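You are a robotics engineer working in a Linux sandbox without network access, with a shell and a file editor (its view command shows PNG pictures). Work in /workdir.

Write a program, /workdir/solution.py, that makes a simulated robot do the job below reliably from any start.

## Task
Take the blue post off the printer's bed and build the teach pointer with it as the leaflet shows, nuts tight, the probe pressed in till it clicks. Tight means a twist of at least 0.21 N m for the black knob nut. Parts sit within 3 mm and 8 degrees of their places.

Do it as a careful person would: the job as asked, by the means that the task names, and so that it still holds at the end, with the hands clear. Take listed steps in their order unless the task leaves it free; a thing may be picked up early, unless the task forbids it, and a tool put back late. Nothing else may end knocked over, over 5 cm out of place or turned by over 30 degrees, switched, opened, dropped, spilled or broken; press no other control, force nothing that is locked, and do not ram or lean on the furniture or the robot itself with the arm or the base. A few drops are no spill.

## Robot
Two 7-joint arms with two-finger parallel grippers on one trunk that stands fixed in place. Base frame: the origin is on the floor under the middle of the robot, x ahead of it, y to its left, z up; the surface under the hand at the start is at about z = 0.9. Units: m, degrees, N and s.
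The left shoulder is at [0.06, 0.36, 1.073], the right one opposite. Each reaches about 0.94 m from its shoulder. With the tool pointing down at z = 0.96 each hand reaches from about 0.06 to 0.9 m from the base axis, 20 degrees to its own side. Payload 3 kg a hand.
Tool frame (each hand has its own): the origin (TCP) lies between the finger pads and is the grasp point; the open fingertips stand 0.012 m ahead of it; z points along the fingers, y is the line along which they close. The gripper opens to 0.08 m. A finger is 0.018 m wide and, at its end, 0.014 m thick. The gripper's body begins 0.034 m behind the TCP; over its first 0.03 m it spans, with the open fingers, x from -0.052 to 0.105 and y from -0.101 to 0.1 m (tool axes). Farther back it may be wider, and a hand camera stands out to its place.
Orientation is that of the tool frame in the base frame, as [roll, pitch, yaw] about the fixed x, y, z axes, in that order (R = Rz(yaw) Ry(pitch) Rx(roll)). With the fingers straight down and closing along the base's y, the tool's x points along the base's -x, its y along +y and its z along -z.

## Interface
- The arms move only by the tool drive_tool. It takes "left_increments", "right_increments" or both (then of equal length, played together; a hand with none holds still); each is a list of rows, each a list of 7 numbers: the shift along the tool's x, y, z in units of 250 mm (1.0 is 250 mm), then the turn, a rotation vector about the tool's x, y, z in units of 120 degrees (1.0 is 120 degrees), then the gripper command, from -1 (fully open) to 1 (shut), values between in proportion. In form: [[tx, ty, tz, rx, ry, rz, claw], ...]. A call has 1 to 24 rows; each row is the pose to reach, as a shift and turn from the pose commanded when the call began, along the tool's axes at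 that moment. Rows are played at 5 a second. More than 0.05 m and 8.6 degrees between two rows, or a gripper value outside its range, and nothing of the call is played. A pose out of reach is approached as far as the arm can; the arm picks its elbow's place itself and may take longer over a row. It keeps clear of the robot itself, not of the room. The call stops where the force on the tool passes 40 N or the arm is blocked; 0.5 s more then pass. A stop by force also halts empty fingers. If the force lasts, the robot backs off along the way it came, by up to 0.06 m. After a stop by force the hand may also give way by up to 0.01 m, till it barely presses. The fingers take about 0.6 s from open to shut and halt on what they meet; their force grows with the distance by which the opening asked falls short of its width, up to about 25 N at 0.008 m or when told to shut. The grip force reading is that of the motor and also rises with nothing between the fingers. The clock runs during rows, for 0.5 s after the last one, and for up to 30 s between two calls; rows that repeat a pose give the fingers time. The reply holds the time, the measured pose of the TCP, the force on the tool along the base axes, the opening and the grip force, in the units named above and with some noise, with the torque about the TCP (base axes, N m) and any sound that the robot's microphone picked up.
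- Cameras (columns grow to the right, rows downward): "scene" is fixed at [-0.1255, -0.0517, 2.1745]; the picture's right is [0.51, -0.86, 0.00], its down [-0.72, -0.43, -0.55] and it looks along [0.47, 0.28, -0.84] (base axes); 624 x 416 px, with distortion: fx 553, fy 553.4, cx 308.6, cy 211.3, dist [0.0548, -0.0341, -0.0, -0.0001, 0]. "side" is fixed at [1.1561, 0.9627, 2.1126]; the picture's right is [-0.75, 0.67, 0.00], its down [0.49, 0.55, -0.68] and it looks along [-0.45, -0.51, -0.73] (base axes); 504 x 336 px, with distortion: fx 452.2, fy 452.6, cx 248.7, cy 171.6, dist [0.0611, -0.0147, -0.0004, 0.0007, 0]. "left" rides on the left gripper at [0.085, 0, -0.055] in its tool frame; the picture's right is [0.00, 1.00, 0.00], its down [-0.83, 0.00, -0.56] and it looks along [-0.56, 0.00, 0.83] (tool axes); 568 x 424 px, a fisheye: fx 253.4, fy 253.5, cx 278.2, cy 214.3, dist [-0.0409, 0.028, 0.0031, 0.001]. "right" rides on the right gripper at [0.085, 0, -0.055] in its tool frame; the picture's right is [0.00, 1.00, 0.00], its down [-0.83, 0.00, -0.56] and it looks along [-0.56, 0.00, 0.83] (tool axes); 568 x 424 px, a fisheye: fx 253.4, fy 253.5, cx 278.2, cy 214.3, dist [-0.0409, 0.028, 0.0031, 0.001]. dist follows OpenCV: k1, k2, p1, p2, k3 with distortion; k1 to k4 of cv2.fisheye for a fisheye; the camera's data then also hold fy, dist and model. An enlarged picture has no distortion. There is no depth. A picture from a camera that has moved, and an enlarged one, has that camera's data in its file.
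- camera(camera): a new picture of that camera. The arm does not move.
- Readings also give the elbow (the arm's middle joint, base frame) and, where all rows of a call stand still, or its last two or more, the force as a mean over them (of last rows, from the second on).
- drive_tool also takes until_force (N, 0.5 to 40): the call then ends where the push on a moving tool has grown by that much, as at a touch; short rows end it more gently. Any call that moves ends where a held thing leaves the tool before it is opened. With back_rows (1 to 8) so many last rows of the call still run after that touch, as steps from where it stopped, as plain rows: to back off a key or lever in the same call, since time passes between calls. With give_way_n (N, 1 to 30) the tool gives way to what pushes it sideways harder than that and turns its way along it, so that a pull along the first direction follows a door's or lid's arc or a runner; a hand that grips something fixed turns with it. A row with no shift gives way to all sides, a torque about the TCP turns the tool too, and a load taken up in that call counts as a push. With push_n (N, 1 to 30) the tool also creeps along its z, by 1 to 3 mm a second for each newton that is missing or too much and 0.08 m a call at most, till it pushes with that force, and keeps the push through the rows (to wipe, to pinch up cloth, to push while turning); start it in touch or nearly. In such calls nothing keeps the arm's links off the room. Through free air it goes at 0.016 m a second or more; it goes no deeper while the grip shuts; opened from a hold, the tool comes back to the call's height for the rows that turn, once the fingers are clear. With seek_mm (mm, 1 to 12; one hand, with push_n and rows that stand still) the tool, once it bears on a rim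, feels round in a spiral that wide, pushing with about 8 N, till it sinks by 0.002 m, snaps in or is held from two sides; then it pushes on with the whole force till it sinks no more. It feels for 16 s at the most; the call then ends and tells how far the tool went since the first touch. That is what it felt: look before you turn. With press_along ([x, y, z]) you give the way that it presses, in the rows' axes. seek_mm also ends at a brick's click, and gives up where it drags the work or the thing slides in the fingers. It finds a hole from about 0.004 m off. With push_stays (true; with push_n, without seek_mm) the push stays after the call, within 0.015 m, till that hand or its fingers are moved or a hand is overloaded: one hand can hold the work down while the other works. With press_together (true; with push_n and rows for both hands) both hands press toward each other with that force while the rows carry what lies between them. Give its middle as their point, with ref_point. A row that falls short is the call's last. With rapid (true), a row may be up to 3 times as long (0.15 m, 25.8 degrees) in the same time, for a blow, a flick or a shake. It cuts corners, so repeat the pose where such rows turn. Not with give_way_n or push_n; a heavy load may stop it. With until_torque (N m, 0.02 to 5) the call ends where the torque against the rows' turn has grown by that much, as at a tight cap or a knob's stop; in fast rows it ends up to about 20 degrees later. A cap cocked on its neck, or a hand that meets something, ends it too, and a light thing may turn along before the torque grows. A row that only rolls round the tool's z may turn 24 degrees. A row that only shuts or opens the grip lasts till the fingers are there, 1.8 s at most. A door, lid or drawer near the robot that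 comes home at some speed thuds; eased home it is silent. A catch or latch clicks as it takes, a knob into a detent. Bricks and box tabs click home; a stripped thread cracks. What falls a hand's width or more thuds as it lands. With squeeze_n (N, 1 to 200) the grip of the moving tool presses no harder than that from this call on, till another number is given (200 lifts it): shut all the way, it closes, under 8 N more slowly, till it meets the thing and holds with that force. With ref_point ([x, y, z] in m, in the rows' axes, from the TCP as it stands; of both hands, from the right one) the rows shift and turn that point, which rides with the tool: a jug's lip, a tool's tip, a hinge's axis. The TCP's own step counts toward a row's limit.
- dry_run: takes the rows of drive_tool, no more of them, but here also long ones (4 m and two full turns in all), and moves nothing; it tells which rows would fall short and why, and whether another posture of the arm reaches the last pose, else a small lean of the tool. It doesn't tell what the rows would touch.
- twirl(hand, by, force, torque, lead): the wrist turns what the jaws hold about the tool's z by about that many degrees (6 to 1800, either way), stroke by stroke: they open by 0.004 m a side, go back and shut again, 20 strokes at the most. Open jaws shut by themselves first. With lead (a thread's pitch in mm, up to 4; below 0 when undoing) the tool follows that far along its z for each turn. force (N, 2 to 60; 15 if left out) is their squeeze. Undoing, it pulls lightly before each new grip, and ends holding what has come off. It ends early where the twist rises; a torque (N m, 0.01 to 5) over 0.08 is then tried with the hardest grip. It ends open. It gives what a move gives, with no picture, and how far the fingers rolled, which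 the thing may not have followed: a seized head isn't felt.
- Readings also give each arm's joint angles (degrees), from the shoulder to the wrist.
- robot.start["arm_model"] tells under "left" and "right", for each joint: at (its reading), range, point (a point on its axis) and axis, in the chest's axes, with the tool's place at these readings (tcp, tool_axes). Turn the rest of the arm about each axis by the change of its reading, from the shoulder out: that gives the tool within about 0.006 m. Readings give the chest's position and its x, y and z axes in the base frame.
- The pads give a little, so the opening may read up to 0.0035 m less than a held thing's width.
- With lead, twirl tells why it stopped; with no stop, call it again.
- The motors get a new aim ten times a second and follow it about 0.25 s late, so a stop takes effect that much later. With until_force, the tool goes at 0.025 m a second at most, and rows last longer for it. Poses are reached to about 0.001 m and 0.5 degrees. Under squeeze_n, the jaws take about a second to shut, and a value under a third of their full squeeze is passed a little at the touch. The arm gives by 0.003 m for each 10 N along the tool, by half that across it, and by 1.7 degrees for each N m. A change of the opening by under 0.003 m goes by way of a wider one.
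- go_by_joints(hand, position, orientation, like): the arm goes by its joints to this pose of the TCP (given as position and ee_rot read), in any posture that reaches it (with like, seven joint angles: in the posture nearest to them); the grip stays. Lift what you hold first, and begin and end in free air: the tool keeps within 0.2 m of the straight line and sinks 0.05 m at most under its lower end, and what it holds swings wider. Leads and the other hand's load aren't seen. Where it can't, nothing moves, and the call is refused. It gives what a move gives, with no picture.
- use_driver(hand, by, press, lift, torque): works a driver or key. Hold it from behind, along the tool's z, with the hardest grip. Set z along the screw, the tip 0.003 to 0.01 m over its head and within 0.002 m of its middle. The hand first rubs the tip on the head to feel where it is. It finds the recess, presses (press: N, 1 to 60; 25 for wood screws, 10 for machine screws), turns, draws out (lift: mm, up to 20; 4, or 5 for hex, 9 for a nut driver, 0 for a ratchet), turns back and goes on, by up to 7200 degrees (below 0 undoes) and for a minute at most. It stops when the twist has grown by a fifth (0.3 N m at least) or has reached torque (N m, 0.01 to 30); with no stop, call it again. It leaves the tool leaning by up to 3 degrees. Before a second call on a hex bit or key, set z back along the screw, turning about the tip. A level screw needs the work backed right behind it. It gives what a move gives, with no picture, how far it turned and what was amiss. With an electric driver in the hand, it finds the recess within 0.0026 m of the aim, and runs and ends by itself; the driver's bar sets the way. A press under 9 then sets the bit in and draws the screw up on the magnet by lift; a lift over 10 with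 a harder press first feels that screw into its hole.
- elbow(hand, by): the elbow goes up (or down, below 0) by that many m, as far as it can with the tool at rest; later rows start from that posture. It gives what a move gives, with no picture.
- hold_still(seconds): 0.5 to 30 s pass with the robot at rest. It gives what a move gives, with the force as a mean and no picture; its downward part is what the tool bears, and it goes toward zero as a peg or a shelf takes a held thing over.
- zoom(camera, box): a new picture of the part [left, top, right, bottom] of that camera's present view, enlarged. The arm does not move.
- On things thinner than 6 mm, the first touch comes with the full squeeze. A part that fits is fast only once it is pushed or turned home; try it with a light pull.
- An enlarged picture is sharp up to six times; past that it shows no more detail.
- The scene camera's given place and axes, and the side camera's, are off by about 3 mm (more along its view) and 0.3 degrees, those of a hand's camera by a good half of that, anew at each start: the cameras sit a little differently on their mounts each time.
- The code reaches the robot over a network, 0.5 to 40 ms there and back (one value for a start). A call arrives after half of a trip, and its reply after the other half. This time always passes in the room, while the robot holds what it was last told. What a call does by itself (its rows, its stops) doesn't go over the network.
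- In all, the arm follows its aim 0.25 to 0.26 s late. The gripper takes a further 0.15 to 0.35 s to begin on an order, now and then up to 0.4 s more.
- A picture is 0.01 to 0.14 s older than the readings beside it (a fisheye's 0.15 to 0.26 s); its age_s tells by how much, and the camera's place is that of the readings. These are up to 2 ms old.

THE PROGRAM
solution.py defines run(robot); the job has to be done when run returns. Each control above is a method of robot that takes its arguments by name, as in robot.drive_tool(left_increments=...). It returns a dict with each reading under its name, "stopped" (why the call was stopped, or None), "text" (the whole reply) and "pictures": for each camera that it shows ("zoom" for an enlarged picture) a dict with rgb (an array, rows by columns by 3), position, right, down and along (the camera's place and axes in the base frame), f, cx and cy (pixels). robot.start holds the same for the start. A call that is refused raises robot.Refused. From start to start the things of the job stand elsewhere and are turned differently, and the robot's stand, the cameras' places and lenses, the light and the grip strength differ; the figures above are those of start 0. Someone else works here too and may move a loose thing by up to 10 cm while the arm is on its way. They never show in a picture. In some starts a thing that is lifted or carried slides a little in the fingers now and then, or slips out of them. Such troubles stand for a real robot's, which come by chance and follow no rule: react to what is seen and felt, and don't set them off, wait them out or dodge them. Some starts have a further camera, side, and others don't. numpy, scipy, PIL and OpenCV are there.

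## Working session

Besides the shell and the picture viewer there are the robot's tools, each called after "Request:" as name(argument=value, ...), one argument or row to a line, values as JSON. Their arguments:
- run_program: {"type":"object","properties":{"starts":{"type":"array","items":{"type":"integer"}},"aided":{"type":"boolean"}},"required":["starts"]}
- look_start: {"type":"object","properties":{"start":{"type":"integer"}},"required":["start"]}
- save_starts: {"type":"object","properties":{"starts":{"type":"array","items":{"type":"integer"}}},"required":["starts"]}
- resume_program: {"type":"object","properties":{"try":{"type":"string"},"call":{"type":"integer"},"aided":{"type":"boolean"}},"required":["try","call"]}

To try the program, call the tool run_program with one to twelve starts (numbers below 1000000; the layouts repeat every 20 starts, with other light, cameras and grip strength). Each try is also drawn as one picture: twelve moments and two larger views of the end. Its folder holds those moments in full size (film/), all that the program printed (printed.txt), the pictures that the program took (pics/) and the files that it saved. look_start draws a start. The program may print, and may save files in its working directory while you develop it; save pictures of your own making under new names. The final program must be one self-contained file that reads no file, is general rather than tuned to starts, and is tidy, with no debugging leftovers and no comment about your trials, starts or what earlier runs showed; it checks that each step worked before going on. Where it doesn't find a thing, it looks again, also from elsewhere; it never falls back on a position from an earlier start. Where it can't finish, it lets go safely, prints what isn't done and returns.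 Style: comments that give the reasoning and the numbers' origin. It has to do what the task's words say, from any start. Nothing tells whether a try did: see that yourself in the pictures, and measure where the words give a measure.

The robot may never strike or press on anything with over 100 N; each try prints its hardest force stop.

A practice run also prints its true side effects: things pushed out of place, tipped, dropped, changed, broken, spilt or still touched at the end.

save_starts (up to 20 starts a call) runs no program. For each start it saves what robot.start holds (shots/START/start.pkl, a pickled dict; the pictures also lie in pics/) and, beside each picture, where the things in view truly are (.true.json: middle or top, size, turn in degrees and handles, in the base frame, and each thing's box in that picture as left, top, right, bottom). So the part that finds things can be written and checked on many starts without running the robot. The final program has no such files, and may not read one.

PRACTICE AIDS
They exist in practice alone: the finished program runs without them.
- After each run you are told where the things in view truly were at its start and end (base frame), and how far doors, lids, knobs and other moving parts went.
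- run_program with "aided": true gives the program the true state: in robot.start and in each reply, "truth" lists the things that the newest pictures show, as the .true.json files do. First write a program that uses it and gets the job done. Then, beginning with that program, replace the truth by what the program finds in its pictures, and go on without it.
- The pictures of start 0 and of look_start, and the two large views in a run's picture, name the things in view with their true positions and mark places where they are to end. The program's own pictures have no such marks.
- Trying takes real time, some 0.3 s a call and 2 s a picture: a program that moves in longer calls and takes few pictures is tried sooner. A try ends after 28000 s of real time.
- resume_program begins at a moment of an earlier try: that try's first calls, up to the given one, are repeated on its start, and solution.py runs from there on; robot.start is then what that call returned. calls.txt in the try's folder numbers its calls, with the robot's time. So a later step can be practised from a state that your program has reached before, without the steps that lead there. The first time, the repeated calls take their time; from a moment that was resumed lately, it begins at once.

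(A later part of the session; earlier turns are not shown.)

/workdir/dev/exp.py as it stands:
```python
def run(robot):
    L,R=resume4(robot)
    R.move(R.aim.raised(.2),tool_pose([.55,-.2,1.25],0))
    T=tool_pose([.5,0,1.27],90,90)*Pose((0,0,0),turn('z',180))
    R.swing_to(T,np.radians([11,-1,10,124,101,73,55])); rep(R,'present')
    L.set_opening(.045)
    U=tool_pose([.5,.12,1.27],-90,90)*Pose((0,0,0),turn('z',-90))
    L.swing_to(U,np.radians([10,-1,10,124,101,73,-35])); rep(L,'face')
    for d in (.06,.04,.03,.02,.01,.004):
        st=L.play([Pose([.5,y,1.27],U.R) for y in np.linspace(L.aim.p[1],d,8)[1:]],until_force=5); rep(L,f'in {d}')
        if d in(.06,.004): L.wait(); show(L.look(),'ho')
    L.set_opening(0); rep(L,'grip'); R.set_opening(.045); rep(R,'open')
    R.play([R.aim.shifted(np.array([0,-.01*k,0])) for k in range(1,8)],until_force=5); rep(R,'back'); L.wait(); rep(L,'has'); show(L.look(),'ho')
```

```bash
cd /workdir && ls -la . src dev && wc -l src/* dev/*.py && cat dev/mk.sh && cat src/10_geom.py src/20_parts.py
```

```text
.:
total 68
drwxr-xr-x  8 agent agent  4096 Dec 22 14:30 .
drwxr-xr-x 22 root  root   4096 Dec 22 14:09 ..
drwxr-xr-x  2 agent agent  4096 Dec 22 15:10 dev
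drwxr-xr-x  2 agent agent  4096 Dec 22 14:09 pics
drwxr-xr-x 28 agent agent  4096 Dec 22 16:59 runs
drwxr-xr-x 22 agent agent  4096 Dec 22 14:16 shots
-rw-r--r--  1 agent agent 35480 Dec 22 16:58 solution.py
drwxr-xr-x  2 agent agent  4096 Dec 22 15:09 src
drwxr-xr-x  3 agent agent  4096 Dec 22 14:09 start0

dev:
total 64
drwxr-xr-x 2 agent agent 4096 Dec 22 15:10 .
drwxr-xr-x 8 agent agent 4096 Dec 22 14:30 ..
-rw-r--r-- 1 agent agent 4348 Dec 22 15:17 dbg.py
-rw-r--r-- 1 agent agent 5613 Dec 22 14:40 dv.py
-rw-r--r-- 1 agent agent  825 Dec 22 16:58 exp.py
-rw-r--r-- 1 agent agent 3356 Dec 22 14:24 lib0.py
-rw-r--r-- 1 agent agent 3078 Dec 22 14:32 lib1.py
-rw-r--r-- 1 agent agent  834 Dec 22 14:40 m2.py
-rw-r--r-- 1 agent agent 3237 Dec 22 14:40 m3.py
-rw-r--r-- 1 agent agent  905 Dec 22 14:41 m4.py
-rw-r--r-- 1 agent agent 2018 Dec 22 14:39 m_stand.py
-rwxr-xr-x 1 agent agent  188 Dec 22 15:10 mk.sh
-rw-r--r-- 1 agent agent  731 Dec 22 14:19 mont.py
-rw-r--r-- 1 agent agent 2866 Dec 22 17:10 off.py

src:
total 48
drwxr-xr-x 2 agent agent  4096 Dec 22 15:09 .
drwxr-xr-x 8 agent agent  4096 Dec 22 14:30 ..
-rw-r--r-- 1 agent agent  8434 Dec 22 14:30 10_geom.py
-rw-r--r-- 1 agent agent  2856 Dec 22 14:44 20_parts.py
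-rw-r--r-- 1 agent agent 10185 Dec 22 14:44 30_vision.py
-rw-r--r-- 1 agent agent  2175 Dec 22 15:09 35_kin.py
-rw-r--r-- 1 agent agent  6657 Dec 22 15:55 40_arm.py
  214 src/10_geom.py
   48 src/20_parts.py
  192 src/30_vision.py
   37 src/35_kin.py
  141 src/40_arm.py
   82 dev/dbg.py
   97 dev/dv.py
   13 dev/exp.py
   63 dev/lib0.py
   51 dev/lib1.py
   13 dev/m2.py
   30 dev/m3.py
   14 dev/m4.py
   28 dev/m_stand.py
   13 dev/mont.py
   50 dev/off.py
 1086 total
#!/bin/bash
cd /workdir; cat src/10_geom.py src/20_parts.py src/30_vision.py src/35_kin.py src/40_arm.py dev/dbg.py dev/exp.py > solution.py; python3 -c "exec(open('solution.py').read())"
import cv2
import numpy as np
from scipy.spatial.transform import Rotation

MM = 0.001
UP = np.array([0.0, 0.0, 1.0])


# ---------------------------------------------------------------- frames

def turn(axis, degrees):
    return Rotation.from_euler(axis, degrees, degrees=True).as_matrix()


def from_rotvec(radians):
    return Rotation.from_rotvec(radians).as_matrix()


def unit(v):
    v = np.asarray(v, float)
    return v / np.maximum(np.linalg.norm(v, axis=-1, keepdims=True), 1e-12)


def wrap(degrees, period=360.0):
    return (degrees + period / 2) % period - period / 2


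def heading(v):
    return float(np.degrees(np.arctan2(v[1], v[0])))


def angle_between(a, b):
    return float(np.degrees(np.arccos(np.clip(unit(a) @ unit(b), -1, 1))))


def swing(a, b):
    """The smallest rotation that takes direction a to direction b."""
    return from_rotvec(unit(np.cross(a, b)) * np.radians(angle_between(a, b)))


class Pose:
    """A rigid placement. a * b chains two of them; a(points) carries points out of a's frame."""

    def __init__(self, p=(0, 0, 0), R=np.eye(3)):
        self.p = np.array(p, float)
        self.R = np.array(R, float)

    def __mul__(self, other):
        return Pose(self(other.p), self.R @ other.R)

    def __call__(self, points):
        return np.asarray(points, float) @ self.R.T + self.p

    def inv(self):
        return Pose(-self.R.T @ self.p, self.R.T)

    def shifted(self, by):
        return Pose(self.p + by, self.R)

    def raised(self, by):
        return self.shifted(by * UP)

    def nudged(self, step):
        """Moved by a small shift and rotation vector along its own axes."""
        return self * Pose(step[:3], from_rotvec(step[3:]))

    def step_to(self, other):
        rel = self.inv() * other
        return np.r_[rel.p, Rotation.from_matrix(rel.R).as_rotvec()]

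    @property
    def axis(self):
        return self.R[:, 2]

    @property
    def yaw(self):
        return heading(swing(self.axis, UP) @ self.R[:, 0])

    @property
    def tilt(self):
        return angle_between(self.axis, UP)


def upright(p, yaw=0.0):
    return Pose(p, turn('z', yaw))


# ---------------------------------------------------------------- solids

def ring(radius, count, at=(0, 0), phase=0.0):
    a = np.radians(phase) + np.arange(count) * 2 * np.pi / count
    return np.c_[at[0] + radius * np.cos(a), at[1] + radius * np.sin(a)]


def along_segments(starts, ends, spacing):
    """Points and directions spread over straight edges, off their very ends."""
    points, directions = [np.zeros((0, 3))], [np.zeros((0, 3))]
    for a, b in zip(starts, ends):
        count = max(1, int(np.linalg.norm(b - a) / spacing))
        points.append(a + np.outer((np.arange(count) + 0.5) / count, b - a))
        directions.append(np.tile(unit(b - a), (count, 1)))
    return np.vstack(points), np.vstack(directions)


class Piece:
    """A body made from a flat section, which is kept as a raster to test points against."""
    CELL = 0.2 * MM
    SPACING = 1.5 * MM

    def rasterise(self, outline, holes=()):
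        self.corner = outline.min(0) - 4 * self.CELL
        columns, rows = ((outline.max(0) - self.corner) / self.CELL).astype(int) + 5
        raster = np.zeros((rows, columns), np.uint8)
        for polygon, value in [(outline, 1)] + [(hole, 0) for hole in holes]:
            cv2.fillPoly(raster, [np.round((polygon - self.corner) / self.CELL).astype(np.int32)], value)
        # Shaved a little, so that an edge does not hide itself.
        self.raster = cv2.erode(raster, np.ones((5, 5), np.uint8)).astype(bool)

    def in_section(self, u, v):
        rows, columns = self.raster.shape
        i = np.clip(np.round((u - self.corner[0]) / self.CELL), 0, columns - 1).astype(int)
        j = np.clip(np.round((v - self.corner[1]) / self.CELL), 0, rows - 1).astype(int)
        return self.raster[j, i]


class Lathe(Piece):
    """A turned body. profile: (radius, height) in mm; a third entry of 0 marks a rim too soft to show."""

    def __init__(self, profile, at=(0, 0)):
        self.at = np.array([at[0], at[1], 0.0]) * MM
        self.profile = np.array([p[:2] for p in profile], float) * MM
        self.rims = [rz for rz, p in zip(self.profile, profile) if rz[0] > 0.5 * MM and len(p) == 2]
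        section = self.profile.copy()
        section[section[:, 0] == 0, 0] = -1 * MM
        self.rasterise(section)
        radius, (low, high) = self.profile[:, 0].max(), np.percentile(self.profile[:, 1], [0, 100])
        self.box = self.at + np.array([[-radius, -radius, low], [radius, radius, high]])

    def inside(self, points):
        q = points - self.at
        return self.in_section(np.hypot(q[..., 0], q[..., 1]), q[..., 2])

    def edges(self, eye):
        points, directions = [], []
        for radius, z in self.rims:
            circle = ring(1.0, int(np.clip(2 * np.pi * radius / self.SPACING, 16, 90)))
            points.append(np.c_[circle * radius, np.full(len(circle), z)])
            directions.append(np.c_[-circle[:, 1], circle[:, 0], np.zeros(len(circle))])
        # The outline of each cone or cylinder: where its surface normal is square to the line of sight.
        eye = eye - self.at
        reach, bearing = np.hypot(eye[0], eye[1]), np.arctan2(eye[1], eye[0])
        starts, ends = [], []
        for (r0, z0), (r1, z1) in zip(self.profile[:-1], self.profile[1:]):
            if z1 - z0 < 2 * MM:
                continue
            cosine = (r0 + (r1 - r0) / (z1 - z0) * (eye[2] - z0)) / max(reach, 1e-9)
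            if abs(cosine) < 0.98:
                for a in (bearing + np.arccos(cosine), bearing - np.arccos(cosine)):
                    starts.append(np.array([r0 * np.cos(a), r0 * np.sin(a), z0]))
                    ends.append(np.array([r1 * np.cos(a), r1 * np.sin(a), z1]))
        sides = along_segments(starts, ends, self.SPACING)
        return np.vstack(points + [sides[0]]) + self.at, np.vstack(directions + [sides[1]])


class Prism(Piece):
    """An outline with holes (mm), drawn up between two heights. Only the named faces' edges are used."""

    def __init__(self, outline, low, high, holes=(), faces=('top', 'bottom')):
        loops = [np.array(loop, float) * MM for loop in [outline, *holes]]
        self.low, self.high = low * MM, high * MM
        self.rasterise(loops[0], loops[1:])
        self.box = np.array([[*loops[0].min(0), self.low], [*loops[0].max(0), self.high]])
        heights = [{'top': self.high, 'bottom': self.low}[face] for face in faces]
        starts = [np.r_[corner, z] for z in heights for loop in loops for corner in loop]
        ends = [np.r_[corner, z] for z in heights for loop in loops for corner in np.roll(loop, -1, 0)]
        self.lines = along_segments(starts, ends, self.SPACING)

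    def inside(self, points):
        z = points[..., 2]
        return (z > self.low + 0.3 * MM) & (z < self.high - 0.3 * MM) & self.in_section(points[..., 0], points[..., 1])

    def edges(self, eye):
        return self.lines


class Solid:
    """Pieces joined into one thing. Its frame has z along its axis and the origin under its foot."""

    def __init__(self, *pieces):
        self.pieces = pieces
        boxes = np.array([piece.box for piece in pieces])
        self.box = np.array([boxes[:, 0].min(0), boxes[:, 1].max(0)])
        self.middle = self.box.mean(0)
        self.height = self.box[1, 2]
        self.corners = np.array([[self.box[i, 0], self.box[j, 1], self.box[k, 2]]
                                 for i in (0, 1) for j in (0, 1) for k in (0, 1)])

    def edges(self, eye):
        found = [piece.edges(eye) for piece in self.pieces]
        return np.vstack([f[0] for f in found]), np.vstack([f[1] for f in found])

    def hides(self, points, eye):
        """Which of the points this solid hides from the eye (all in its own frame)."""
        hidden = np.zeros(len(points), bool)
        rays = eye - points
        rays[np.abs(rays) < 1e-9] = 1e-9
        for piece in self.pieces:
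            crossings = (piece.box[:, None] - points) / rays
            enter = np.maximum(crossings.min(0).max(1), 0)
            leave = np.minimum(crossings.max(0).min(1), 1)
            i = np.flatnonzero((leave > enter) & ~hidden)
            t = enter[i, None] + (leave - enter)[i, None] * np.linspace(0, 1, 40) ** 1.5
            hidden[i] = piece.inside(points[i, None] + t[..., None] * rays[i, None]).any(1)
        return hidden


# ---------------------------------------------------------------- the kit
# Sizes in mm, measured on the parts with the hand cameras. Built up, every part has yaw 0 in the
# stand's frame, whose y runs through the two studs.

STUD_Y = 58.65
FLANGE_TOP, PILLAR_TOP, STUD_TOP = 24.2, 67.6, 84.8
PIN_CIRCLE, PIN_BEARING = 24.9, 181.0
KEY_AT = (-2.0, 0.55)               # the triangular key is off centre, so the adapter fits one way only


def rectangle(half_x, half_y):
    return [(-half_x, -half_y), (half_x, -half_y), (half_x, half_y), (-half_x, half_y)]


def yoke_outline(waist=29.45, end=12.3):
    """The band round the middle eye and the two stud eyes."""
    a = np.arccos((waist - end) / STUD_Y)
    arcs = [(STUD_Y, end, -a, a), (0, waist, a, np.pi - a),
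            (-STUD_Y, end, np.pi - a, np.pi + a), (0, waist, np.pi + a, 2 * np.pi - a)]
    return [(-radius * np.sin(t), y + radius * np.cos(t))
            for y, radius, first, last in arcs for t in np.linspace(first, last, 12)]


STAND = Solid(
    Prism(rectangle(44.9, 72), 0, 12.5, faces=('top',)),
    Lathe([(0, 12.5), (31.4, 12.5, 0), (31.4, FLANGE_TOP - 0.6, 0), (30.85, FLANGE_TOP), (0, FLANGE_TOP)]),
    Prism(ring(16, 3, KEY_AT, PIN_BEARING), FLANGE_TOP, 31, faces=()),
    *[Lathe([(0, 12.5), (6.95, 12.5, 0), (6.95, PILLAR_TOP), (2.87, PILLAR_TOP, 0), (2.87, STUD_TOP - 1, 0),
             (1.95, STUD_TOP), (0, STUD_TOP)], at=(0, y)) for y in (-STUD_Y, STUD_Y)])
ADAPTER = Solid(
    Prism(ring(30, 72), 0, 11.5, holes=[ring(17, 3, KEY_AT, PIN_BEARING)]),
    *[Lathe([(0, 11.5), (2.8, 11.5, 0), (2.8, 19.9, 0), (1.5, 21.4), (0, 21.4)], at=pin)
      for pin in ring(PIN_CIRCLE, 3, phase=PIN_BEARING)])
POST_FOOT, POST_NECK = (31.9, 10.7), (15.9, 51.4)
POST = Solid(Lathe([(0, 0), (31.9, 0), (*POST_FOOT, 0), (*POST_NECK, 0), (15.9, 134.3), (12.4, 137.9), (0, 137.9)]))
YOKE = Solid(Prism(yoke_outline(), 0, 10, holes=[ring(25.35, 60), ring(3.4, 14, (0, STUD_Y)), ring(3.4, 14, (0, -STUD_Y))]))
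NUT = Solid(Lathe([(3, 0, 0), (8.3, 0), (8.3, 8.3, 0), (13.8, 8.3), (13.8, 18.3, 0), (13.1, 18.9), (4.1, 18.9),
                   (3, 17.9, 0)]))
COLLAR = Solid(Lathe([(21, 0, 0), (27.4, 0), (27.4, 11.8), (23.2, 11.8, 0), (23.2, 50.9, 0), (21.6, 51.9),
                      (17.6, 51.9), (16.6, 50.9, 0), (16.6, 11, 0), (21, 11, 0)]))
CAP = Solid(Lathe([(16.5, 0, 0), (19.8, 0, 0), (20.75, 1), (20.75, 22.5), (20, 23, 0), (20.2, 27, 0), (18, 29),
                   (9.1, 29), (9.1, 38.2, 0), (8.35, 39.2), (5.1, 39.2), (4.3, 38.2), (4.3, 26, 0), (0, 26),
                   (0, 22), (16.5, 22, 0)]))
PROBE = Solid(Lathe([(0, 0), (4, 0, 0), (4, 8, 0), (6.55, 8, 0), (6.55, 35.6), (0.6, 52.5, 0), (0, 52.5)]))
PROBE_CUP = Solid(Lathe([(4.5, 0, 0), (11.15, 0), (11.15, 7.8), (4.5, 7.8, 0)]))
GUARD = Solid(Lathe([(0, 0), (10.05, 0), (10.05, 44.7), (8.55, 46.2), (0, 46.2)]))
```

```bash
cd /workdir && cat src/30_vision.py src/35_kin.py src/40_arm.py
```

```text
# ---------------------------------------------------------------- the hand, as boxes in the tool frame

def hand_boxes(opening):
    """[low corner, high corner] of fingers, body, cable box, camera, its stalk and the wrist."""
    w = opening / 2 / MM
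    finger = [[(-9.5, w, -9), (9.5, w + 14.5, 12)], [(-10.5, w + 3, -22), (10.5, w + 22, -9)],
              [(-12, w + 3, -34), (12, w + 28, -22)]]
    mirrored = [[(low[0], -high[1], low[2]), (high[0], -low[1], high[2])] for low, high in finger]
    rest = [[(-21, -102, -100), (21, 102, -34)], [(-53, -32, -92), (-21, 32, -50)],
            [(70, -20, -88), (106, 20, -48)], [(21, -8, -104), (75, 8, -68)], [(-48, -48, -260), (48, 48, -96)]]
    return np.array(finger + mirrored + rest, float) * MM


def hand_hides(points, eye, opening):
    """Which points the fingers or the gripper's body hide from the eye (all in the tool frame)."""
    boxes = hand_boxes(opening)[:7]
    rays = eye - points
    rays[np.abs(rays) < 1e-9] = 1e-9
    crossings = (boxes[:, :, None] - points) / rays
    enter, leave = crossings.min(1).max(2), crossings.max(1).min(2)
    return ((leave > np.maximum(enter, 0)) & (enter < 1)).any(0)


# ---------------------------------------------------------------- pictures

class View:
    """A hand camera's picture. Its place is the tool's reading times the arm's (calibrated) mount."""

    def __init__(self, picture, arm):
        self.picture, self.arm = picture, arm
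        self.tool, self.opening = arm.pose, arm.opening
        self.rgb = np.asarray(picture['rgb'])
        self.size = np.array(self.rgb.shape[1::-1])
        # The square root evens out the contrast of dark and bright things.
        self.image = cv2.GaussianBlur(16 * np.sqrt(self.rgb.astype(np.float32)), (0, 0), 1.0)
        self.responses = {}

    @property
    def eye(self):
        return self.tool(self.arm.mount.p)

    def project(self, points, mount=None):
        return to_pixels(self.picture, (self.tool * (mount or self.arm.mount)).inv()(points))

    def pixels_per_metre(self, point):
        return self.picture['f'] / np.linalg.norm(point - self.eye)

    def shows(self, points):
        """Which points are in the picture and not behind the hand."""
        in_tool = self.tool.inv()(points)
        ahead = unit(self.arm.mount.inv()(in_tool))[:, 2] > 0.45
        uv = self.project(points)
        framed = ((uv > 4) & (uv < self.size - 5)).all(1)
        return ahead & framed & ~hand_hides(in_tool, self.arm.mount.p, self.opening)

    def sample(self, image, uv):
        flat = np.asarray(uv, np.float32).reshape(-1, 2)
        padded = np.zeros((-(-len(flat) // 1024) * 1024 or 1024, 2), np.float32)
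        padded[:len(flat)] = flat
        values = cv2.remap(image, padded.reshape(-1, 1024, 2), None, cv2.INTER_LINEAR, borderMode=cv2.BORDER_REPLICATE)
        return values.reshape(len(padded), -1)[:len(flat)].reshape(*uv.shape[:-1], -1)

    def outline(self, solid, pose, others=()):
        """The solid's visible edge points (own frame), their pixels and their normals in the picture."""
        eye = pose.inv()(self.eye)
        points, directions = solid.edges(eye)
        keep = self.shows(pose(points))
        points, directions = points[keep], directions[keep]
        keep = ~solid.hides(points, eye)
        for other, place in others:
            keep &= ~other.hides(place.inv()(pose(points)), place.inv()(self.eye))
        points, directions = points[keep], directions[keep]
        uv = self.project(pose(points))
        along = unit(self.project(pose(points + 0.1 * MM * directions)) - uv)
        return points, uv, np.c_[-along[:, 1], along[:, 0]]

    def nearest_edges(self, uv, normals, reach):
        """How far along each normal (pixels, within reach) the likeliest edge lies, and its strength."""
        steps = np.arange(-reach - 1, reach + 1.01, 0.5)
        along = np.c_[-normals[:, 1], normals[:, 0]]
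        lines = uv[:, None] + steps[:, None] * normals[:, None]
        profile = sum(self.sample(self.image, lines + k * along[:, None]) for k in (-2, 0, 2)) / 3
        slope = np.linalg.norm(profile[:, 2:] - profile[:, :-2], axis=2)
        before, here, after, steps = slope[:, :-2], slope[:, 1:-1], slope[:, 2:], steps[2:-2]
        merit = np.where((here > before) & (here >= after), np.sqrt(here) * np.exp(-0.5 * (steps / (0.6 * reach)) ** 2), 0)
        best = np.arange(len(uv)), merit.argmax(1)
        bend = np.minimum(before[best] - 2 * here[best] + after[best], -1e-6)
        offsets = steps[best[1]] + np.clip(0.25 * (before[best] - after[best]) / bend, -0.25, 0.25)
        return offsets, np.where(merit[best] > 0, here[best], 0)

    def response(self, blur):
        """For 12 edge directions: how clearly such an edge passes each pixel (0 to 1), blurred by that much."""
        blur = max(1, int(round(blur)))
        if blur not in self.responses:
            gx, gy = (cv2.Sobel(self.image, cv2.CV_32F, dx, 1 - dx, scale=0.125) for dx in (1, 0))
            xx, yy, xy = (gx * gx).sum(2), (gy * gy).sum(2), (gx * gy).sum(2)
            strength = np.hypot(xx - yy, 2 * xy)
            strength /= strength + WEAK_EDGE ** 2
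            direction = 0.5 * np.arctan2(2 * xy, xx - yy)
            spread = cv2.getStructuringElement(cv2.MORPH_ELLIPSE, (blur | 1, blur | 1))
            self.responses[blur] = np.array([
                cv2.GaussianBlur(cv2.dilate(strength * np.cos(direction - k * np.pi / 12) ** 16, spread), (0, 0), blur / 2)
                for k in range(12)], np.float32)
        return self.responses[blur]


WEAK_EDGE = 2.0                     # grey levels a pixel; the grain of a smoothed picture stays below it


def to_pixels(picture, points):
    """Pixels of points given along the camera's right, down and viewing axes."""
    flat = points[..., :2]
    if picture.get('model') == 'fisheye':
        theta = np.arctan2(np.linalg.norm(flat, axis=-1), points[..., 2])
        bent = theta * np.polyval([*picture['dist'][3::-1], 1], theta ** 2)
        flat = unit(flat) * bent[..., None]
    else:
        flat = flat / np.maximum(points[..., 2:], 1e-4)
    return flat * [picture['f'], picture.get('fy', picture['f'])] + [picture['cx'], picture['cy']]


# ---------------------------------------------------------------- fitting a solid to pictures

def spread(x=0.0, y=0.0, z=0.0, tip=0.0, yaw=0.0):
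    """How unsure a pose is along its own axes (mm) and about them (degrees)."""
    return np.r_[np.array([x, y, z]) * MM, np.radians([tip, tip, yaw])]


def sweep(views, solid, pose, reach, step, yaws=(0,), others=()):
    """Try the solid at every level shift within reach, and at each yaw. Gives (score, pose), best first."""
    line = np.arange(-round(reach / step), round(reach / step) + 1) * step
    shifts = np.array([(x, y) for x in line for y in line])
    results = []
    for yaw in yaws:
        start = Pose(pose.p, turn('z', yaw) @ pose.R)
        total, count = np.zeros(len(shifts)), 0
        for view in views:
            points, uv, normals = view.outline(solid, start, others)
            thin = slice(None, None, len(points) // 250 + 1)
            points, uv, normals = start(points[thin]), uv[thin], normals[thin]
            slopes = np.array([(view.project(points + d * MM) - uv) / MM for d in np.eye(3)[:2]])
            moved = np.round(uv + np.einsum('sd,dnc->snc', shifts, slopes)).astype(int)
            moved = np.clip(moved, 0, view.size - 1)
            bins = np.round(np.arctan2(normals[:, 1], normals[:, 0]) * 12 / np.pi).astype(int) % 12
            response = view.response(step * view.pixels_per_metre(pose.p))
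            total += response[bins, moved[..., 1], moved[..., 0]].sum(1)
            count += len(points)
        best = total.argmax()
        results.append((total[best] / max(count, 40), start.shifted(np.r_[shifts[best], 0])))
    return sorted(results, key=lambda result: -result[0])


def fit(views, solid, pose, unsure, reach=2 * MM, others=(), mount_unsure=None):
    """Pull the solid's edges onto those in the pictures. Gives the pose and the share of edges that match.

    With mount_unsure, the mount of the camera that took the pictures is corrected along with the pose.
    """
    arm, first, first_mount = views[0].arm, pose, views[0].arm.mount
    unsure = np.r_[unsure, np.zeros(6) if mount_unsure is None else mount_unsure]
    free = np.flatnonzero(unsure)
    nudges = np.eye(12)[free] * 1e-6
    share = 0.0
    for reach in np.r_[np.geomspace(reach, 0.5 * MM, 6), 0.4 * MM, 0.4 * MM]:
        slopes, gaps, trust, matched = [], [], [], []
        for view in views:
            points, uv, normals = view.outline(solid, pose, others)
            if len(points) < 8:
                continue
            scale = view.pixels_per_metre(pose(solid.middle))
            offsets, strength = view.nearest_edges(uv, normals, max(2.0, reach * scale))
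            moved = np.array([view.project(pose.nudged(n[:6])(points), arm.mount.nudged(n[6:])) for n in nudges])
            slopes.append(((moved - uv) * normals).sum(2).T / 1e-6 / scale)
            gaps.append(offsets / scale)
            trust.append(np.where(strength > WEAK_EDGE / 2, strength / (strength + WEAK_EDGE), 0))
            matched.append((strength > WEAK_EDGE / 2) & (np.abs(offsets) < max(1.0, 0.3 * MM * scale)))
        if not gaps:
            return pose, 0.0
        slopes, gaps, trust = np.vstack(slopes), np.concatenate(gaps), np.concatenate(trust)
        share = float(np.concatenate(matched).mean())
        gone = np.r_[first.step_to(pose), first_mount.step_to(arm.mount)][free]
        step = np.zeros(len(free))
        for _ in range(8):
            # Neighbouring edge points err together, so each counts as no better than 1 mm.
            weighted = slopes.T * trust / (1 + ((gaps - slopes @ step) / (reach / 3)) ** 2) / MM ** 2
            step = np.linalg.solve(weighted @ slopes + np.diag(unsure[free] ** -2.0),
                                   weighted @ gaps - gone / unsure[free] ** 2)
        full = np.zeros(12)
        full[free] = step
        pose, arm.mount = pose.nudged(full[:6]), arm.mount.nudged(full[6:])
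    return pose, share


# ---------------------------------------------------------------- an arm's joints

class Chain:
    """The seven joints as robot.start describes them. Works on many postures at once (radians)."""

    def __init__(self, start, side):
        model = start['arm_model'][side]
        chest = Pose(start['chest position'], np.array(start['chest axes']).T)
        self.zero = np.radians(model['at'])
        self.low, self.high = np.radians(model['range']).T
        self.points, self.axes = chest(model['point']), unit(np.array(model['axis']) @ chest.R.T)
        self.tool = chest * Pose(model['tcp'], Rotation.from_matrix(np.array(model['tool_axes']).T).as_matrix())

    def forward(self, q):
        """For postures q (n x 7): each joint's point and axis, and the tool's place and axes."""
        R, shift = np.tile(np.eye(3), (len(q), 1, 1)), np.zeros((len(q), 3))
        points, axes = [], []
        for point, axis, angle in zip(self.points, self.axes, (q - self.zero).T):
            points.append(R @ point + shift)
            axes.append(R @ axis)
            R = R @ from_rotvec(np.outer(angle, axis))
            shift = points[-1] - R @ point
        return np.stack(points, 1), np.stack(axes, 1), R @ self.tool.p + shift, R @ self.tool.R

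    def solve(self, q, p, R, rounds=25, rest=None):
        """Postures near q that put the tool at p, R; with rest, the spare freedom leans toward that posture."""
        for i in range(rounds):
            points, axes, tcp, frame = self.forward(q)
            error = np.c_[p - tcp, 0.3 * Rotation.from_matrix(R @ frame.transpose(0, 2, 1)).as_rotvec()]
            J = np.concatenate([np.cross(axes, tcp[:, None] - points), 0.3 * axes], 2).transpose(0, 2, 1)
            pull = np.zeros_like(q) if rest is None or i >= rounds - 4 else 0.3 * (rest - q)
            damped = J @ J.transpose(0, 2, 1) + 1e-4 * np.eye(6)
            step = pull + (J.transpose(0, 2, 1) @ np.linalg.solve(damped, error[..., None] - J @ pull[..., None]))[..., 0]
            q = np.clip(q + step / np.maximum(1, np.abs(step).max(1, keepdims=True) / 0.4), self.low, self.high)
        return q, np.linalg.norm(error, axis=1) < 1.5 * MM


# ---------------------------------------------------------------- an arm

FINGERS_DOWN = np.array([[-1.0, 0, 0], [0, 1, 0], [0, 0, -1]])
WIDEST = 80 * MM


class Trouble(Exception):
    """A step did not work out."""


def tool_pose(p, yaw=0.0, lean=0.0):
    """Fingers down, the camera looking toward yaw; lean swings the fingertips that way too."""
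    return Pose(p, turn('z', yaw) @ turn('y', -lean) @ FINGERS_DOWN)


class Arm:
    def __init__(self, robot, side):
        self.robot, self.side = robot, side
        self.sign = 1 if side == 'left' else -1
        self.reply = robot.start
        self.claw = -1.0
        self.lens = robot.start['pictures'][side]
        axes = np.c_[self.lens['right'], self.lens['down'], self.lens['along']]
        self.mount = self.pose.inv() * Pose(self.lens['position'], Rotation.from_matrix(axes).as_matrix())
        self.aim = self.pose

    def reading(self, name):
        return self.reply[f'{self.side}_{name}']

    @property
    def pose(self):
        return Pose(self.reading('position'), Rotation.from_euler('xyz', self.reading('ee_rot'), degrees=True).as_matrix())

    @property
    def opening(self):
        return self.reading('gripper_width')

    @property
    def force(self):
        return np.array(self.reading('wrist_force'))

    def yaw_of(self, pose):
        """The tool's yaw, unwrapped over the range that this arm's last joint can turn through."""
        middle = -80 * self.sign
        return middle + wrap(heading(pose.R[:, 1]) - 90 - middle)

    @property
    def joints(self):
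        return np.radians(self.reading('joint angles'))

    def note(self, reply):
        self.reply = reply
        return reply

    def rows(self, start, poses):
        steps = [start.step_to(pose) for pose in poses]
        return [[*map(float, step[:3] / 0.25), *map(float, np.degrees(step[3:]) / 120), float(self.claw)] for step in steps]

    def play(self, poses, **options):
        """Run through the poses. Rows count from the commanded pose, which aim keeps track of."""
        for i in range(0, len(poses), 24):
            self.note(self.robot.drive_tool(**{f'{self.side}_increments': self.rows(self.aim, poses[i:i + 24])}, **options))
            first, self.aim = self.aim, poses[i:i + 24][-1]
            if self.reply['stopped'] and 'is now the measured one' in self.reply['text']:
                self.aim = self.pose
                break
            if self.reply['stopped']:
                # After a stop the command lies on the way, as far along as the tool got.
                way = [p for a, b in zip([first, *poses[i:]], poses[i:i + 24]) for p in self.line(a, b, 0.2 * MM, 0.2)]
                self.aim = min(way, key=lambda p: np.linalg.norm(p.step_to(self.pose) * [1, 1, 1, 0.1, 0.1, 0.1]))
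                break
        return self.reply['stopped']

    def line(self, start, end, pace=35 * MM, spin=7.5):
        """Poses from start to end, at most pace and spin apart. The yaw never winds the wrong way round."""
        yaw0, yaw1 = self.yaw_of(start), self.yaw_of(end)
        rest = turn('z', -yaw0) @ start.R
        change = Rotation.from_matrix(rest.T @ turn('z', -yaw1) @ end.R).as_rotvec()
        count = int(np.ceil(max(np.linalg.norm(end.p - start.p) / pace,
                                (np.degrees(np.linalg.norm(change)) + abs(yaw1 - yaw0)) / spin, 1)))
        return [Pose(start.p + f * (end.p - start.p), turn('z', yaw0 + f * (yaw1 - yaw0)) @ rest @ from_rotvec(f * change))
                for f in np.arange(1, count + 1) / count]

    def miss(self, target):
        step = self.pose.step_to(target)
        return np.linalg.norm(step[:3]), np.degrees(np.linalg.norm(step[3:]))

    def move(self, *targets, pace=35 * MM, **options):
        """Through free air. Raises Trouble where the arm is stopped or stays away from the last target."""
        poses = [pose for a, b in zip([self.aim, *targets], targets) for pose in self.line(a, b, pace)]
        for _ in range(3):
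            if self.play(poses + poses[-1:], **options):
                raise Trouble(f'the {self.side} arm was stopped: {self.reply["stopped"]}')
            distance, angle = self.miss(targets[-1])
            if distance < 4 * MM and angle < 1.2:
                return
            self.aim = self.pose
            poses = self.line(self.aim, targets[-1], pace)
        raise Trouble(f'the {self.side} arm does not reach {np.round(targets[-1].p, 3)}')

    def swing_to(self, target, like):
        """By the joints, into the posture nearest to like."""
        self.note(self.robot.go_by_joints(hand=self.side, position=target.p.tolist(), like=np.degrees(like).tolist(),
                                          orientation=Rotation.from_matrix(target.R).as_euler('xyz', degrees=True).tolist()))
        self.aim = target

    def steer(self, point, goal, **options):
        """Shift, without turning, so that a point that rides with the tool comes to goal."""
        target = self.aim.shifted(goal - self.pose(point))
        return self.play(self.line(self.aim, target, 3 * MM) + [target], **options)

    def set_opening(self, width, **options):
        self.claw = float(np.clip(1 - 2 * width / WIDEST, -1, 1))
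        self.play([self.aim] * 2, **options)

    def wait(self, seconds=0.5):
        self.note(self.robot.hold_still(seconds=seconds))

    def look(self):
        return View(self.robot.camera(camera=self.side)['pictures'][self.side], self)

    def zoom(self, points, margin=8 * MM):
        """An enlarged picture that frames the points."""
        seen = (self.pose * self.mount).inv()(np.atleast_2d(points))
        uv = to_pixels(self.lens, seen)
        size = np.array(self.lens['rgb'].shape[1::-1])
        half = np.ptp(uv, axis=0).max() / 2 + margin * self.lens['f'] / np.linalg.norm(seen, axis=1).min()
        half = np.clip(half, size[0] / 12, 0.45 * size[1])     # sharp up to six times
        middle = np.clip((uv.min(0) + uv.max(0)) / 2, half, size - 1 - half)
        box = [int(v) for v in np.r_[middle - half, middle + half]]
        return View(self.robot.zoom(camera=self.side, box=box)['pictures']['zoom'], self)

    def viewpoint(self, target, distance, yaw, elevation, lean=None):
        """The tool pose from which the camera sees target at that distance, heading and angle below level."""
        if lean is None:
            lean = 68 - elevation       # target 12 degrees off the picture's middle, away from the fingers
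        R = tool_pose((0, 0, 0), yaw, lean).R
        sight = turn('z', yaw) @ turn('y', elevation) @ [1, 0, 0]
        return Pose(target - distance * sight - R @ self.mount.p, R)
```

```bash
cd /workdir && cat dev/dbg.py dev/off.py dev/mont.py; ls runs; ls shots/0 shots/0/pics
```

```text
# ---- development aids
import pickle
from PIL import Image
np.set_printoptions(precision=2,suppress=True,linewidth=220)
COUNT=[0]
def show(view,name,items=(),others=()):
    im=view.rgb.copy()
    for (solid,pose),col in zip(items,[(255,0,255),(0,255,255),(0,255,0),(255,255,0)]*5):
        for u in view.outline(solid,pose,[o for o in list(items)+list(others) if o[0] is not solid])[1]:
            cv2.circle(im,(int(u[0]*16),int(u[1]*16)),12,col,-1,cv2.LINE_AA,4)
    COUNT[0]+=1
    Image.fromarray(im).save(f'v{COUNT[0]:03d}_{name}.png')
    pickle.dump(dict(picture=view.picture,tool=(view.tool.p,view.tool.R),opening=view.opening,mount=(view.arm.mount.p,view.arm.mount.R),side=view.arm.side,poses=[(p.p,p.R) for s,p in items]),open(f'v{COUNT[0]:03d}_{name}.pkl','wb'))
def ps(P): return f'{P.p*1000} yaw {P.yaw:.2f} tilt {P.tilt:.2f}'
def rep(a,tag=''):
    l=a.reply
    extra=[x for x in l['text'].split('\n') if not x.startswith(('left','right','chest','clock'))]
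    print(a.side[0],tag,f"t={l['clock']}",a.pose.p*1000,'F',a.force,'T',a.reading('torque'),'w',a.opening,a.reading('grasp_force'),np.round(a.reading('joint angles')).astype(int),' | '.join(extra)[:400])
def truth(r,name): return [t for t in r['truth'] if t['name']==name]
def tpose(t,solid):
    return upright([*t['centre'][:2],t['foot_top_z'][0]],t['yaw']+90)
def tprint(r,*names):
    for n in names:
        for t in truth(r,n): print('   TRUE',n,t['centre'],t['yaw'],t['tilt'],t['foot_top_z'])
def calibrate0(arm,guess):
    views=[]
    T=guess([0,0,.04])
    for yaw,el in [(0,50),(-50,85),(-120,60)]:
        arm.move(arm.viewpoint(T,.24,yaw*arm.sign,el)); arm.wait()
        views.append(arm.zoom(guess(STAND.corners)))
    m0=arm.mount
    p=guess
    for i in range(2):
        p,q=fit(views,STAND,p,spread(5,5,.05,0,2),reach=5*MM,mount_unsure=spread(3,3,3,.3,.3))
    print('stand',ps(p),q,'mount',arm.mount.p*1000,np.degrees(m0.step_to(arm.mount)[3:]))
    print('MOUNT',arm.side,repr(list(map(float,np.r_[arm.mount.p,Rotation.from_matrix(arm.mount.R).as_rotvec()].round(6)))))
    for v in views: show(v,'stand',[(STAND,p)])
    return p
M4={'left':[0.08678,0.001941,-0.055983,-0.470884,-0.46938,1.513751],'right':[0.085397,0.002247,-0.05809,-0.465723,-0.472214,1.523895]}
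class Resumed:
    def __init__(s,robot):
        s.robot=robot; s.Refused=robot.Refused
        st=dict(robot.hold_still(seconds=.5)); pics={}
        for k in ('left','right'): pics.update(robot.camera(camera=k)['pictures'])
        st['pictures']=pics; st['arm_model']=robot.start['arm_model']; s.start=st
    def __getattr__(s,n): return getattr(s.robot,n)
def resume4(robot):
    r=Resumed(robot); arms=[Arm(r,'left'),Arm(r,'right')]
    for a in arms:
        m=M4[a.side]; a.mount=Pose(m[:3],from_rotvec(m[3:]))
        a.claw=1.0 if a.reading('grasp_force')>8 else 1-2*a.opening/.08
        a.claw=float(np.clip(a.claw,-1,1))
    return arms
def tall(robot,cam,*names):
    r=robot.camera(camera=cam); tprint(r,*names); return r

def ik(arm,T):
    C=Chain(arm.robot.start,arm.side); rest=np.radians([[0,0,0,110,0,70,0.]])
    q=rest.copy(); P=Pose(*[x[0] for x in C.forward(q)[2:]])
    for x in arm.line(P,T,.1,25): q,ok=C.solve(q,x.p,x.R,4,rest)
    q,ok=C.solve(q,T.p,T.R,25,rest); print(' ik',np.degrees(q[0]).round(),ok); return q[0]
def lower(arm,held,seat,depth,force=5,tag=''):
    tip=held.p
    for h in [depth+.008,depth+.005,depth+.003]:
        arm.steer(tip,seat.p+h*UP,until_force=8); print('  e',(arm.pose(tip)-seat.p)*1000,end='')
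    for i in range(4):
        if np.hypot(*(arm.pose(tip)-seat.p)[:2])<.00025: break
        arm.steer(tip,seat.p+h*UP,until_force=8); print('  f',(arm.pose(tip)-seat.p)*1000,end='')
    print()
    while h>-.004:
        h-=.004
        st=arm.steer(tip,seat.p+h*UP,until_force=force); print('  d',(arm.pose(tip)-seat.p)*1000,arm.force,end='')
        if st: break
    print(); rep(arm,tag)
def to(arm,G,up=.05):
    arm.move(G.raised(up)); arm.move(G.raised(.01),pace=.012); arm.steer(np.zeros(3),G.p+.004*UP); arm.steer(np.zeros(3),G.p,until_force=6)
def inhand(arm,solid,held,unsure):
    arm.wait(); P=arm.pose*held
    v=arm.zoom(P(solid.corners)); p,q=fit([v],solid,P,unsure); show(v,'held',[(solid,p)])
    h2=arm.pose.inv()*p; print('held change',held.step_to(h2)*[1e3,1e3,1e3,57,57,57],round(q,2),ps(p)); return h2
import sys,pickle,glob,json,time
sys.path.insert(0,'/workdir/dev')
from PIL import Image
for f in sorted(glob.glob('/workdir/src/*.py')): exec(compile(open(f).read(),f,'exec'))
np.set_printoptions(precision=2,suppress=True,linewidth=200)
class FakeRobot:
    def __init__(s,n): s.start=pickle.load(open(f'/workdir/shots/{n}/start.pkl','rb'))
def truths(n):
    T={}
    for f in glob.glob(f'/workdir/shots/{n}/pics/*.true.json'):
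        for t in json.load(open(f))['things']:
            l=T.setdefault(t['name'],[])
            if not any(np.allclose(t['centre'],u['centre']) for u in l): l.append(t)
    return T
from PIL import ImageDraw
class FA: pass
def loadv(f):
    d=pickle.load(open(f,'rb')); a=FA(); a.pose=Pose(*d['tool']); a.opening=d['opening']; a.mount=Pose(*d['mount']); a.side=d['side']
    v=View(d['picture'],a); v.poses=[Pose(*p) for p in d['poses']]; return v
def grid(v,O,U,V,ur,vr,px=1000,step=.02,gamma=1,proj=None):
    us=np.arange(ur[0],ur[1],1/px); vs=np.arange(vr[1],vr[0],-1/px)
    P=np.array(O)+us[None,:,None]*np.array(U)+vs[:,None,None]*np.array(V)
    uv=(proj or v.project)(P).astype(np.float32)
    im=cv2.remap(v.rgb if hasattr(v,'rgb') else v,uv[...,0],uv[...,1],cv2.INTER_CUBIC); im=(255*(im/255.)**gamma).astype(np.uint8)
    I=Image.fromarray(im); d=ImageDraw.Draw(I)
    for u in np.arange(np.ceil(ur[0]/step)*step,ur[1],step):
        c=(u-ur[0])*px; d.text((c+2,2),f'{u*1000:.0f}',fill=(255,255,0))
        for r in range(0,len(vs),4): d.point((c,r),fill=(255,0,255))
    for w in np.arange(np.ceil(vr[0]/step)*step,vr[1],step):
        c=(vr[1]-w)*px; d.text((2,c+2),f'{w*1000:.0f}',fill=(255,255,0))
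        for r in range(0,len(us),4): d.point((r,c),fill=(255,0,255))
    return np.array(I)
def save(ims,f='/tmp/m.png',cols=None):
    cols=cols or len(ims); h=max(i.shape[0] for i in ims); w=max(i.shape[1] for i in ims); rows=-(-len(ims)//cols)
    M=np.zeros((h*rows,w*cols,3),np.uint8)
    for k,i in enumerate(ims): M[k//cols*h:k//cols*h+i.shape[0],k%cols*w:k%cols*w+i.shape[1]]=i
    Image.fromarray(M).save(f)
def boxes(v,bs,O=Pose(),gamma=.5,scale=1):
    im=(255*(v.rgb/255.)**gamma).astype(np.uint8); im=cv2.resize(im,None,fx=scale,fy=scale,interpolation=cv2.INTER_CUBIC)
    cols=[(255,0,255),(0,255,255),(0,255,0),(255,255,0),(255,0,0),(0,90,255)]
    for k,(lo,hi) in enumerate(bs):
        b=np.array([lo,hi])*MM
        for ax in range(3):
            for i in (0,1):
                for j in (0,1):
                    P=np.zeros((60,3)); P[:,ax]=np.linspace(b[0,ax],b[1,ax],60); P[:,(ax+1)%3]=b[i,(ax+1)%3]; P[:,(ax+2)%3]=b[j,(ax+2)%3]
                    ok=(v.tool*v.arm.mount).inv()(O(P))[:,2]>.02
                    for u in (v.project(O(P))[ok]+.5)*scale-.5:
                        if np.abs(u).max()<5000: cv2.circle(im,(int(u[0]*16),int(u[1]*16)),10,cols[k%6],-1,cv2.LINE_AA,4)
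    return im
import sys
from PIL import Image, ImageDraw
def mont(files,out,cols=2,size=None,label=True):
    ims=[Image.open(f).convert('RGB') if isinstance(f,str) else f for f in files]
    if size: ims=[i.resize((size,int(size*i.height/i.width)),Image.LANCZOS) for i in ims]
    w=max(i.width for i in ims);h=max(i.height for i in ims)
    W=Image.new('RGB',(w*cols,h*((len(ims)+cols-1)//cols)))
    for k,i in enumerate(ims):
        W.paste(i,((k%cols)*w,(k//cols)*h))
        if label and isinstance(files[k],str): ImageDraw.Draw(W).text(((k%cols)*w+3,(k//cols)*h+3),'/'.join(files[k].split('/')[-2:]),fill=(255,255,0))
    W.save(out)
if __name__=='__main__':
    mont(sys.argv[4:],sys.argv[1],int(sys.argv[2]),int(sys.argv[3]) or None)
002_start4
003_start4
004_start4
005_start4
006_start4
007_start4
008_start4
009_start4
010_start4
011_start4
012_start4
013_start4
014_start4
015_start4
016_start4
017_start4
018_start4
019_start4
020_start4
021_start4
022_start4
023_start4
024_start4
025_start4
026_start4
027_start4
shots/0:
pics
start.pkl

shots/0/pics:
000_left.json
000_left.png
000_left.true.json
000_right.json
000_right.png
000_right.true.json
000_scene.json
000_scene.png
000_scene.true.json
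000_side.json
000_side.png
000_side.true.json
```

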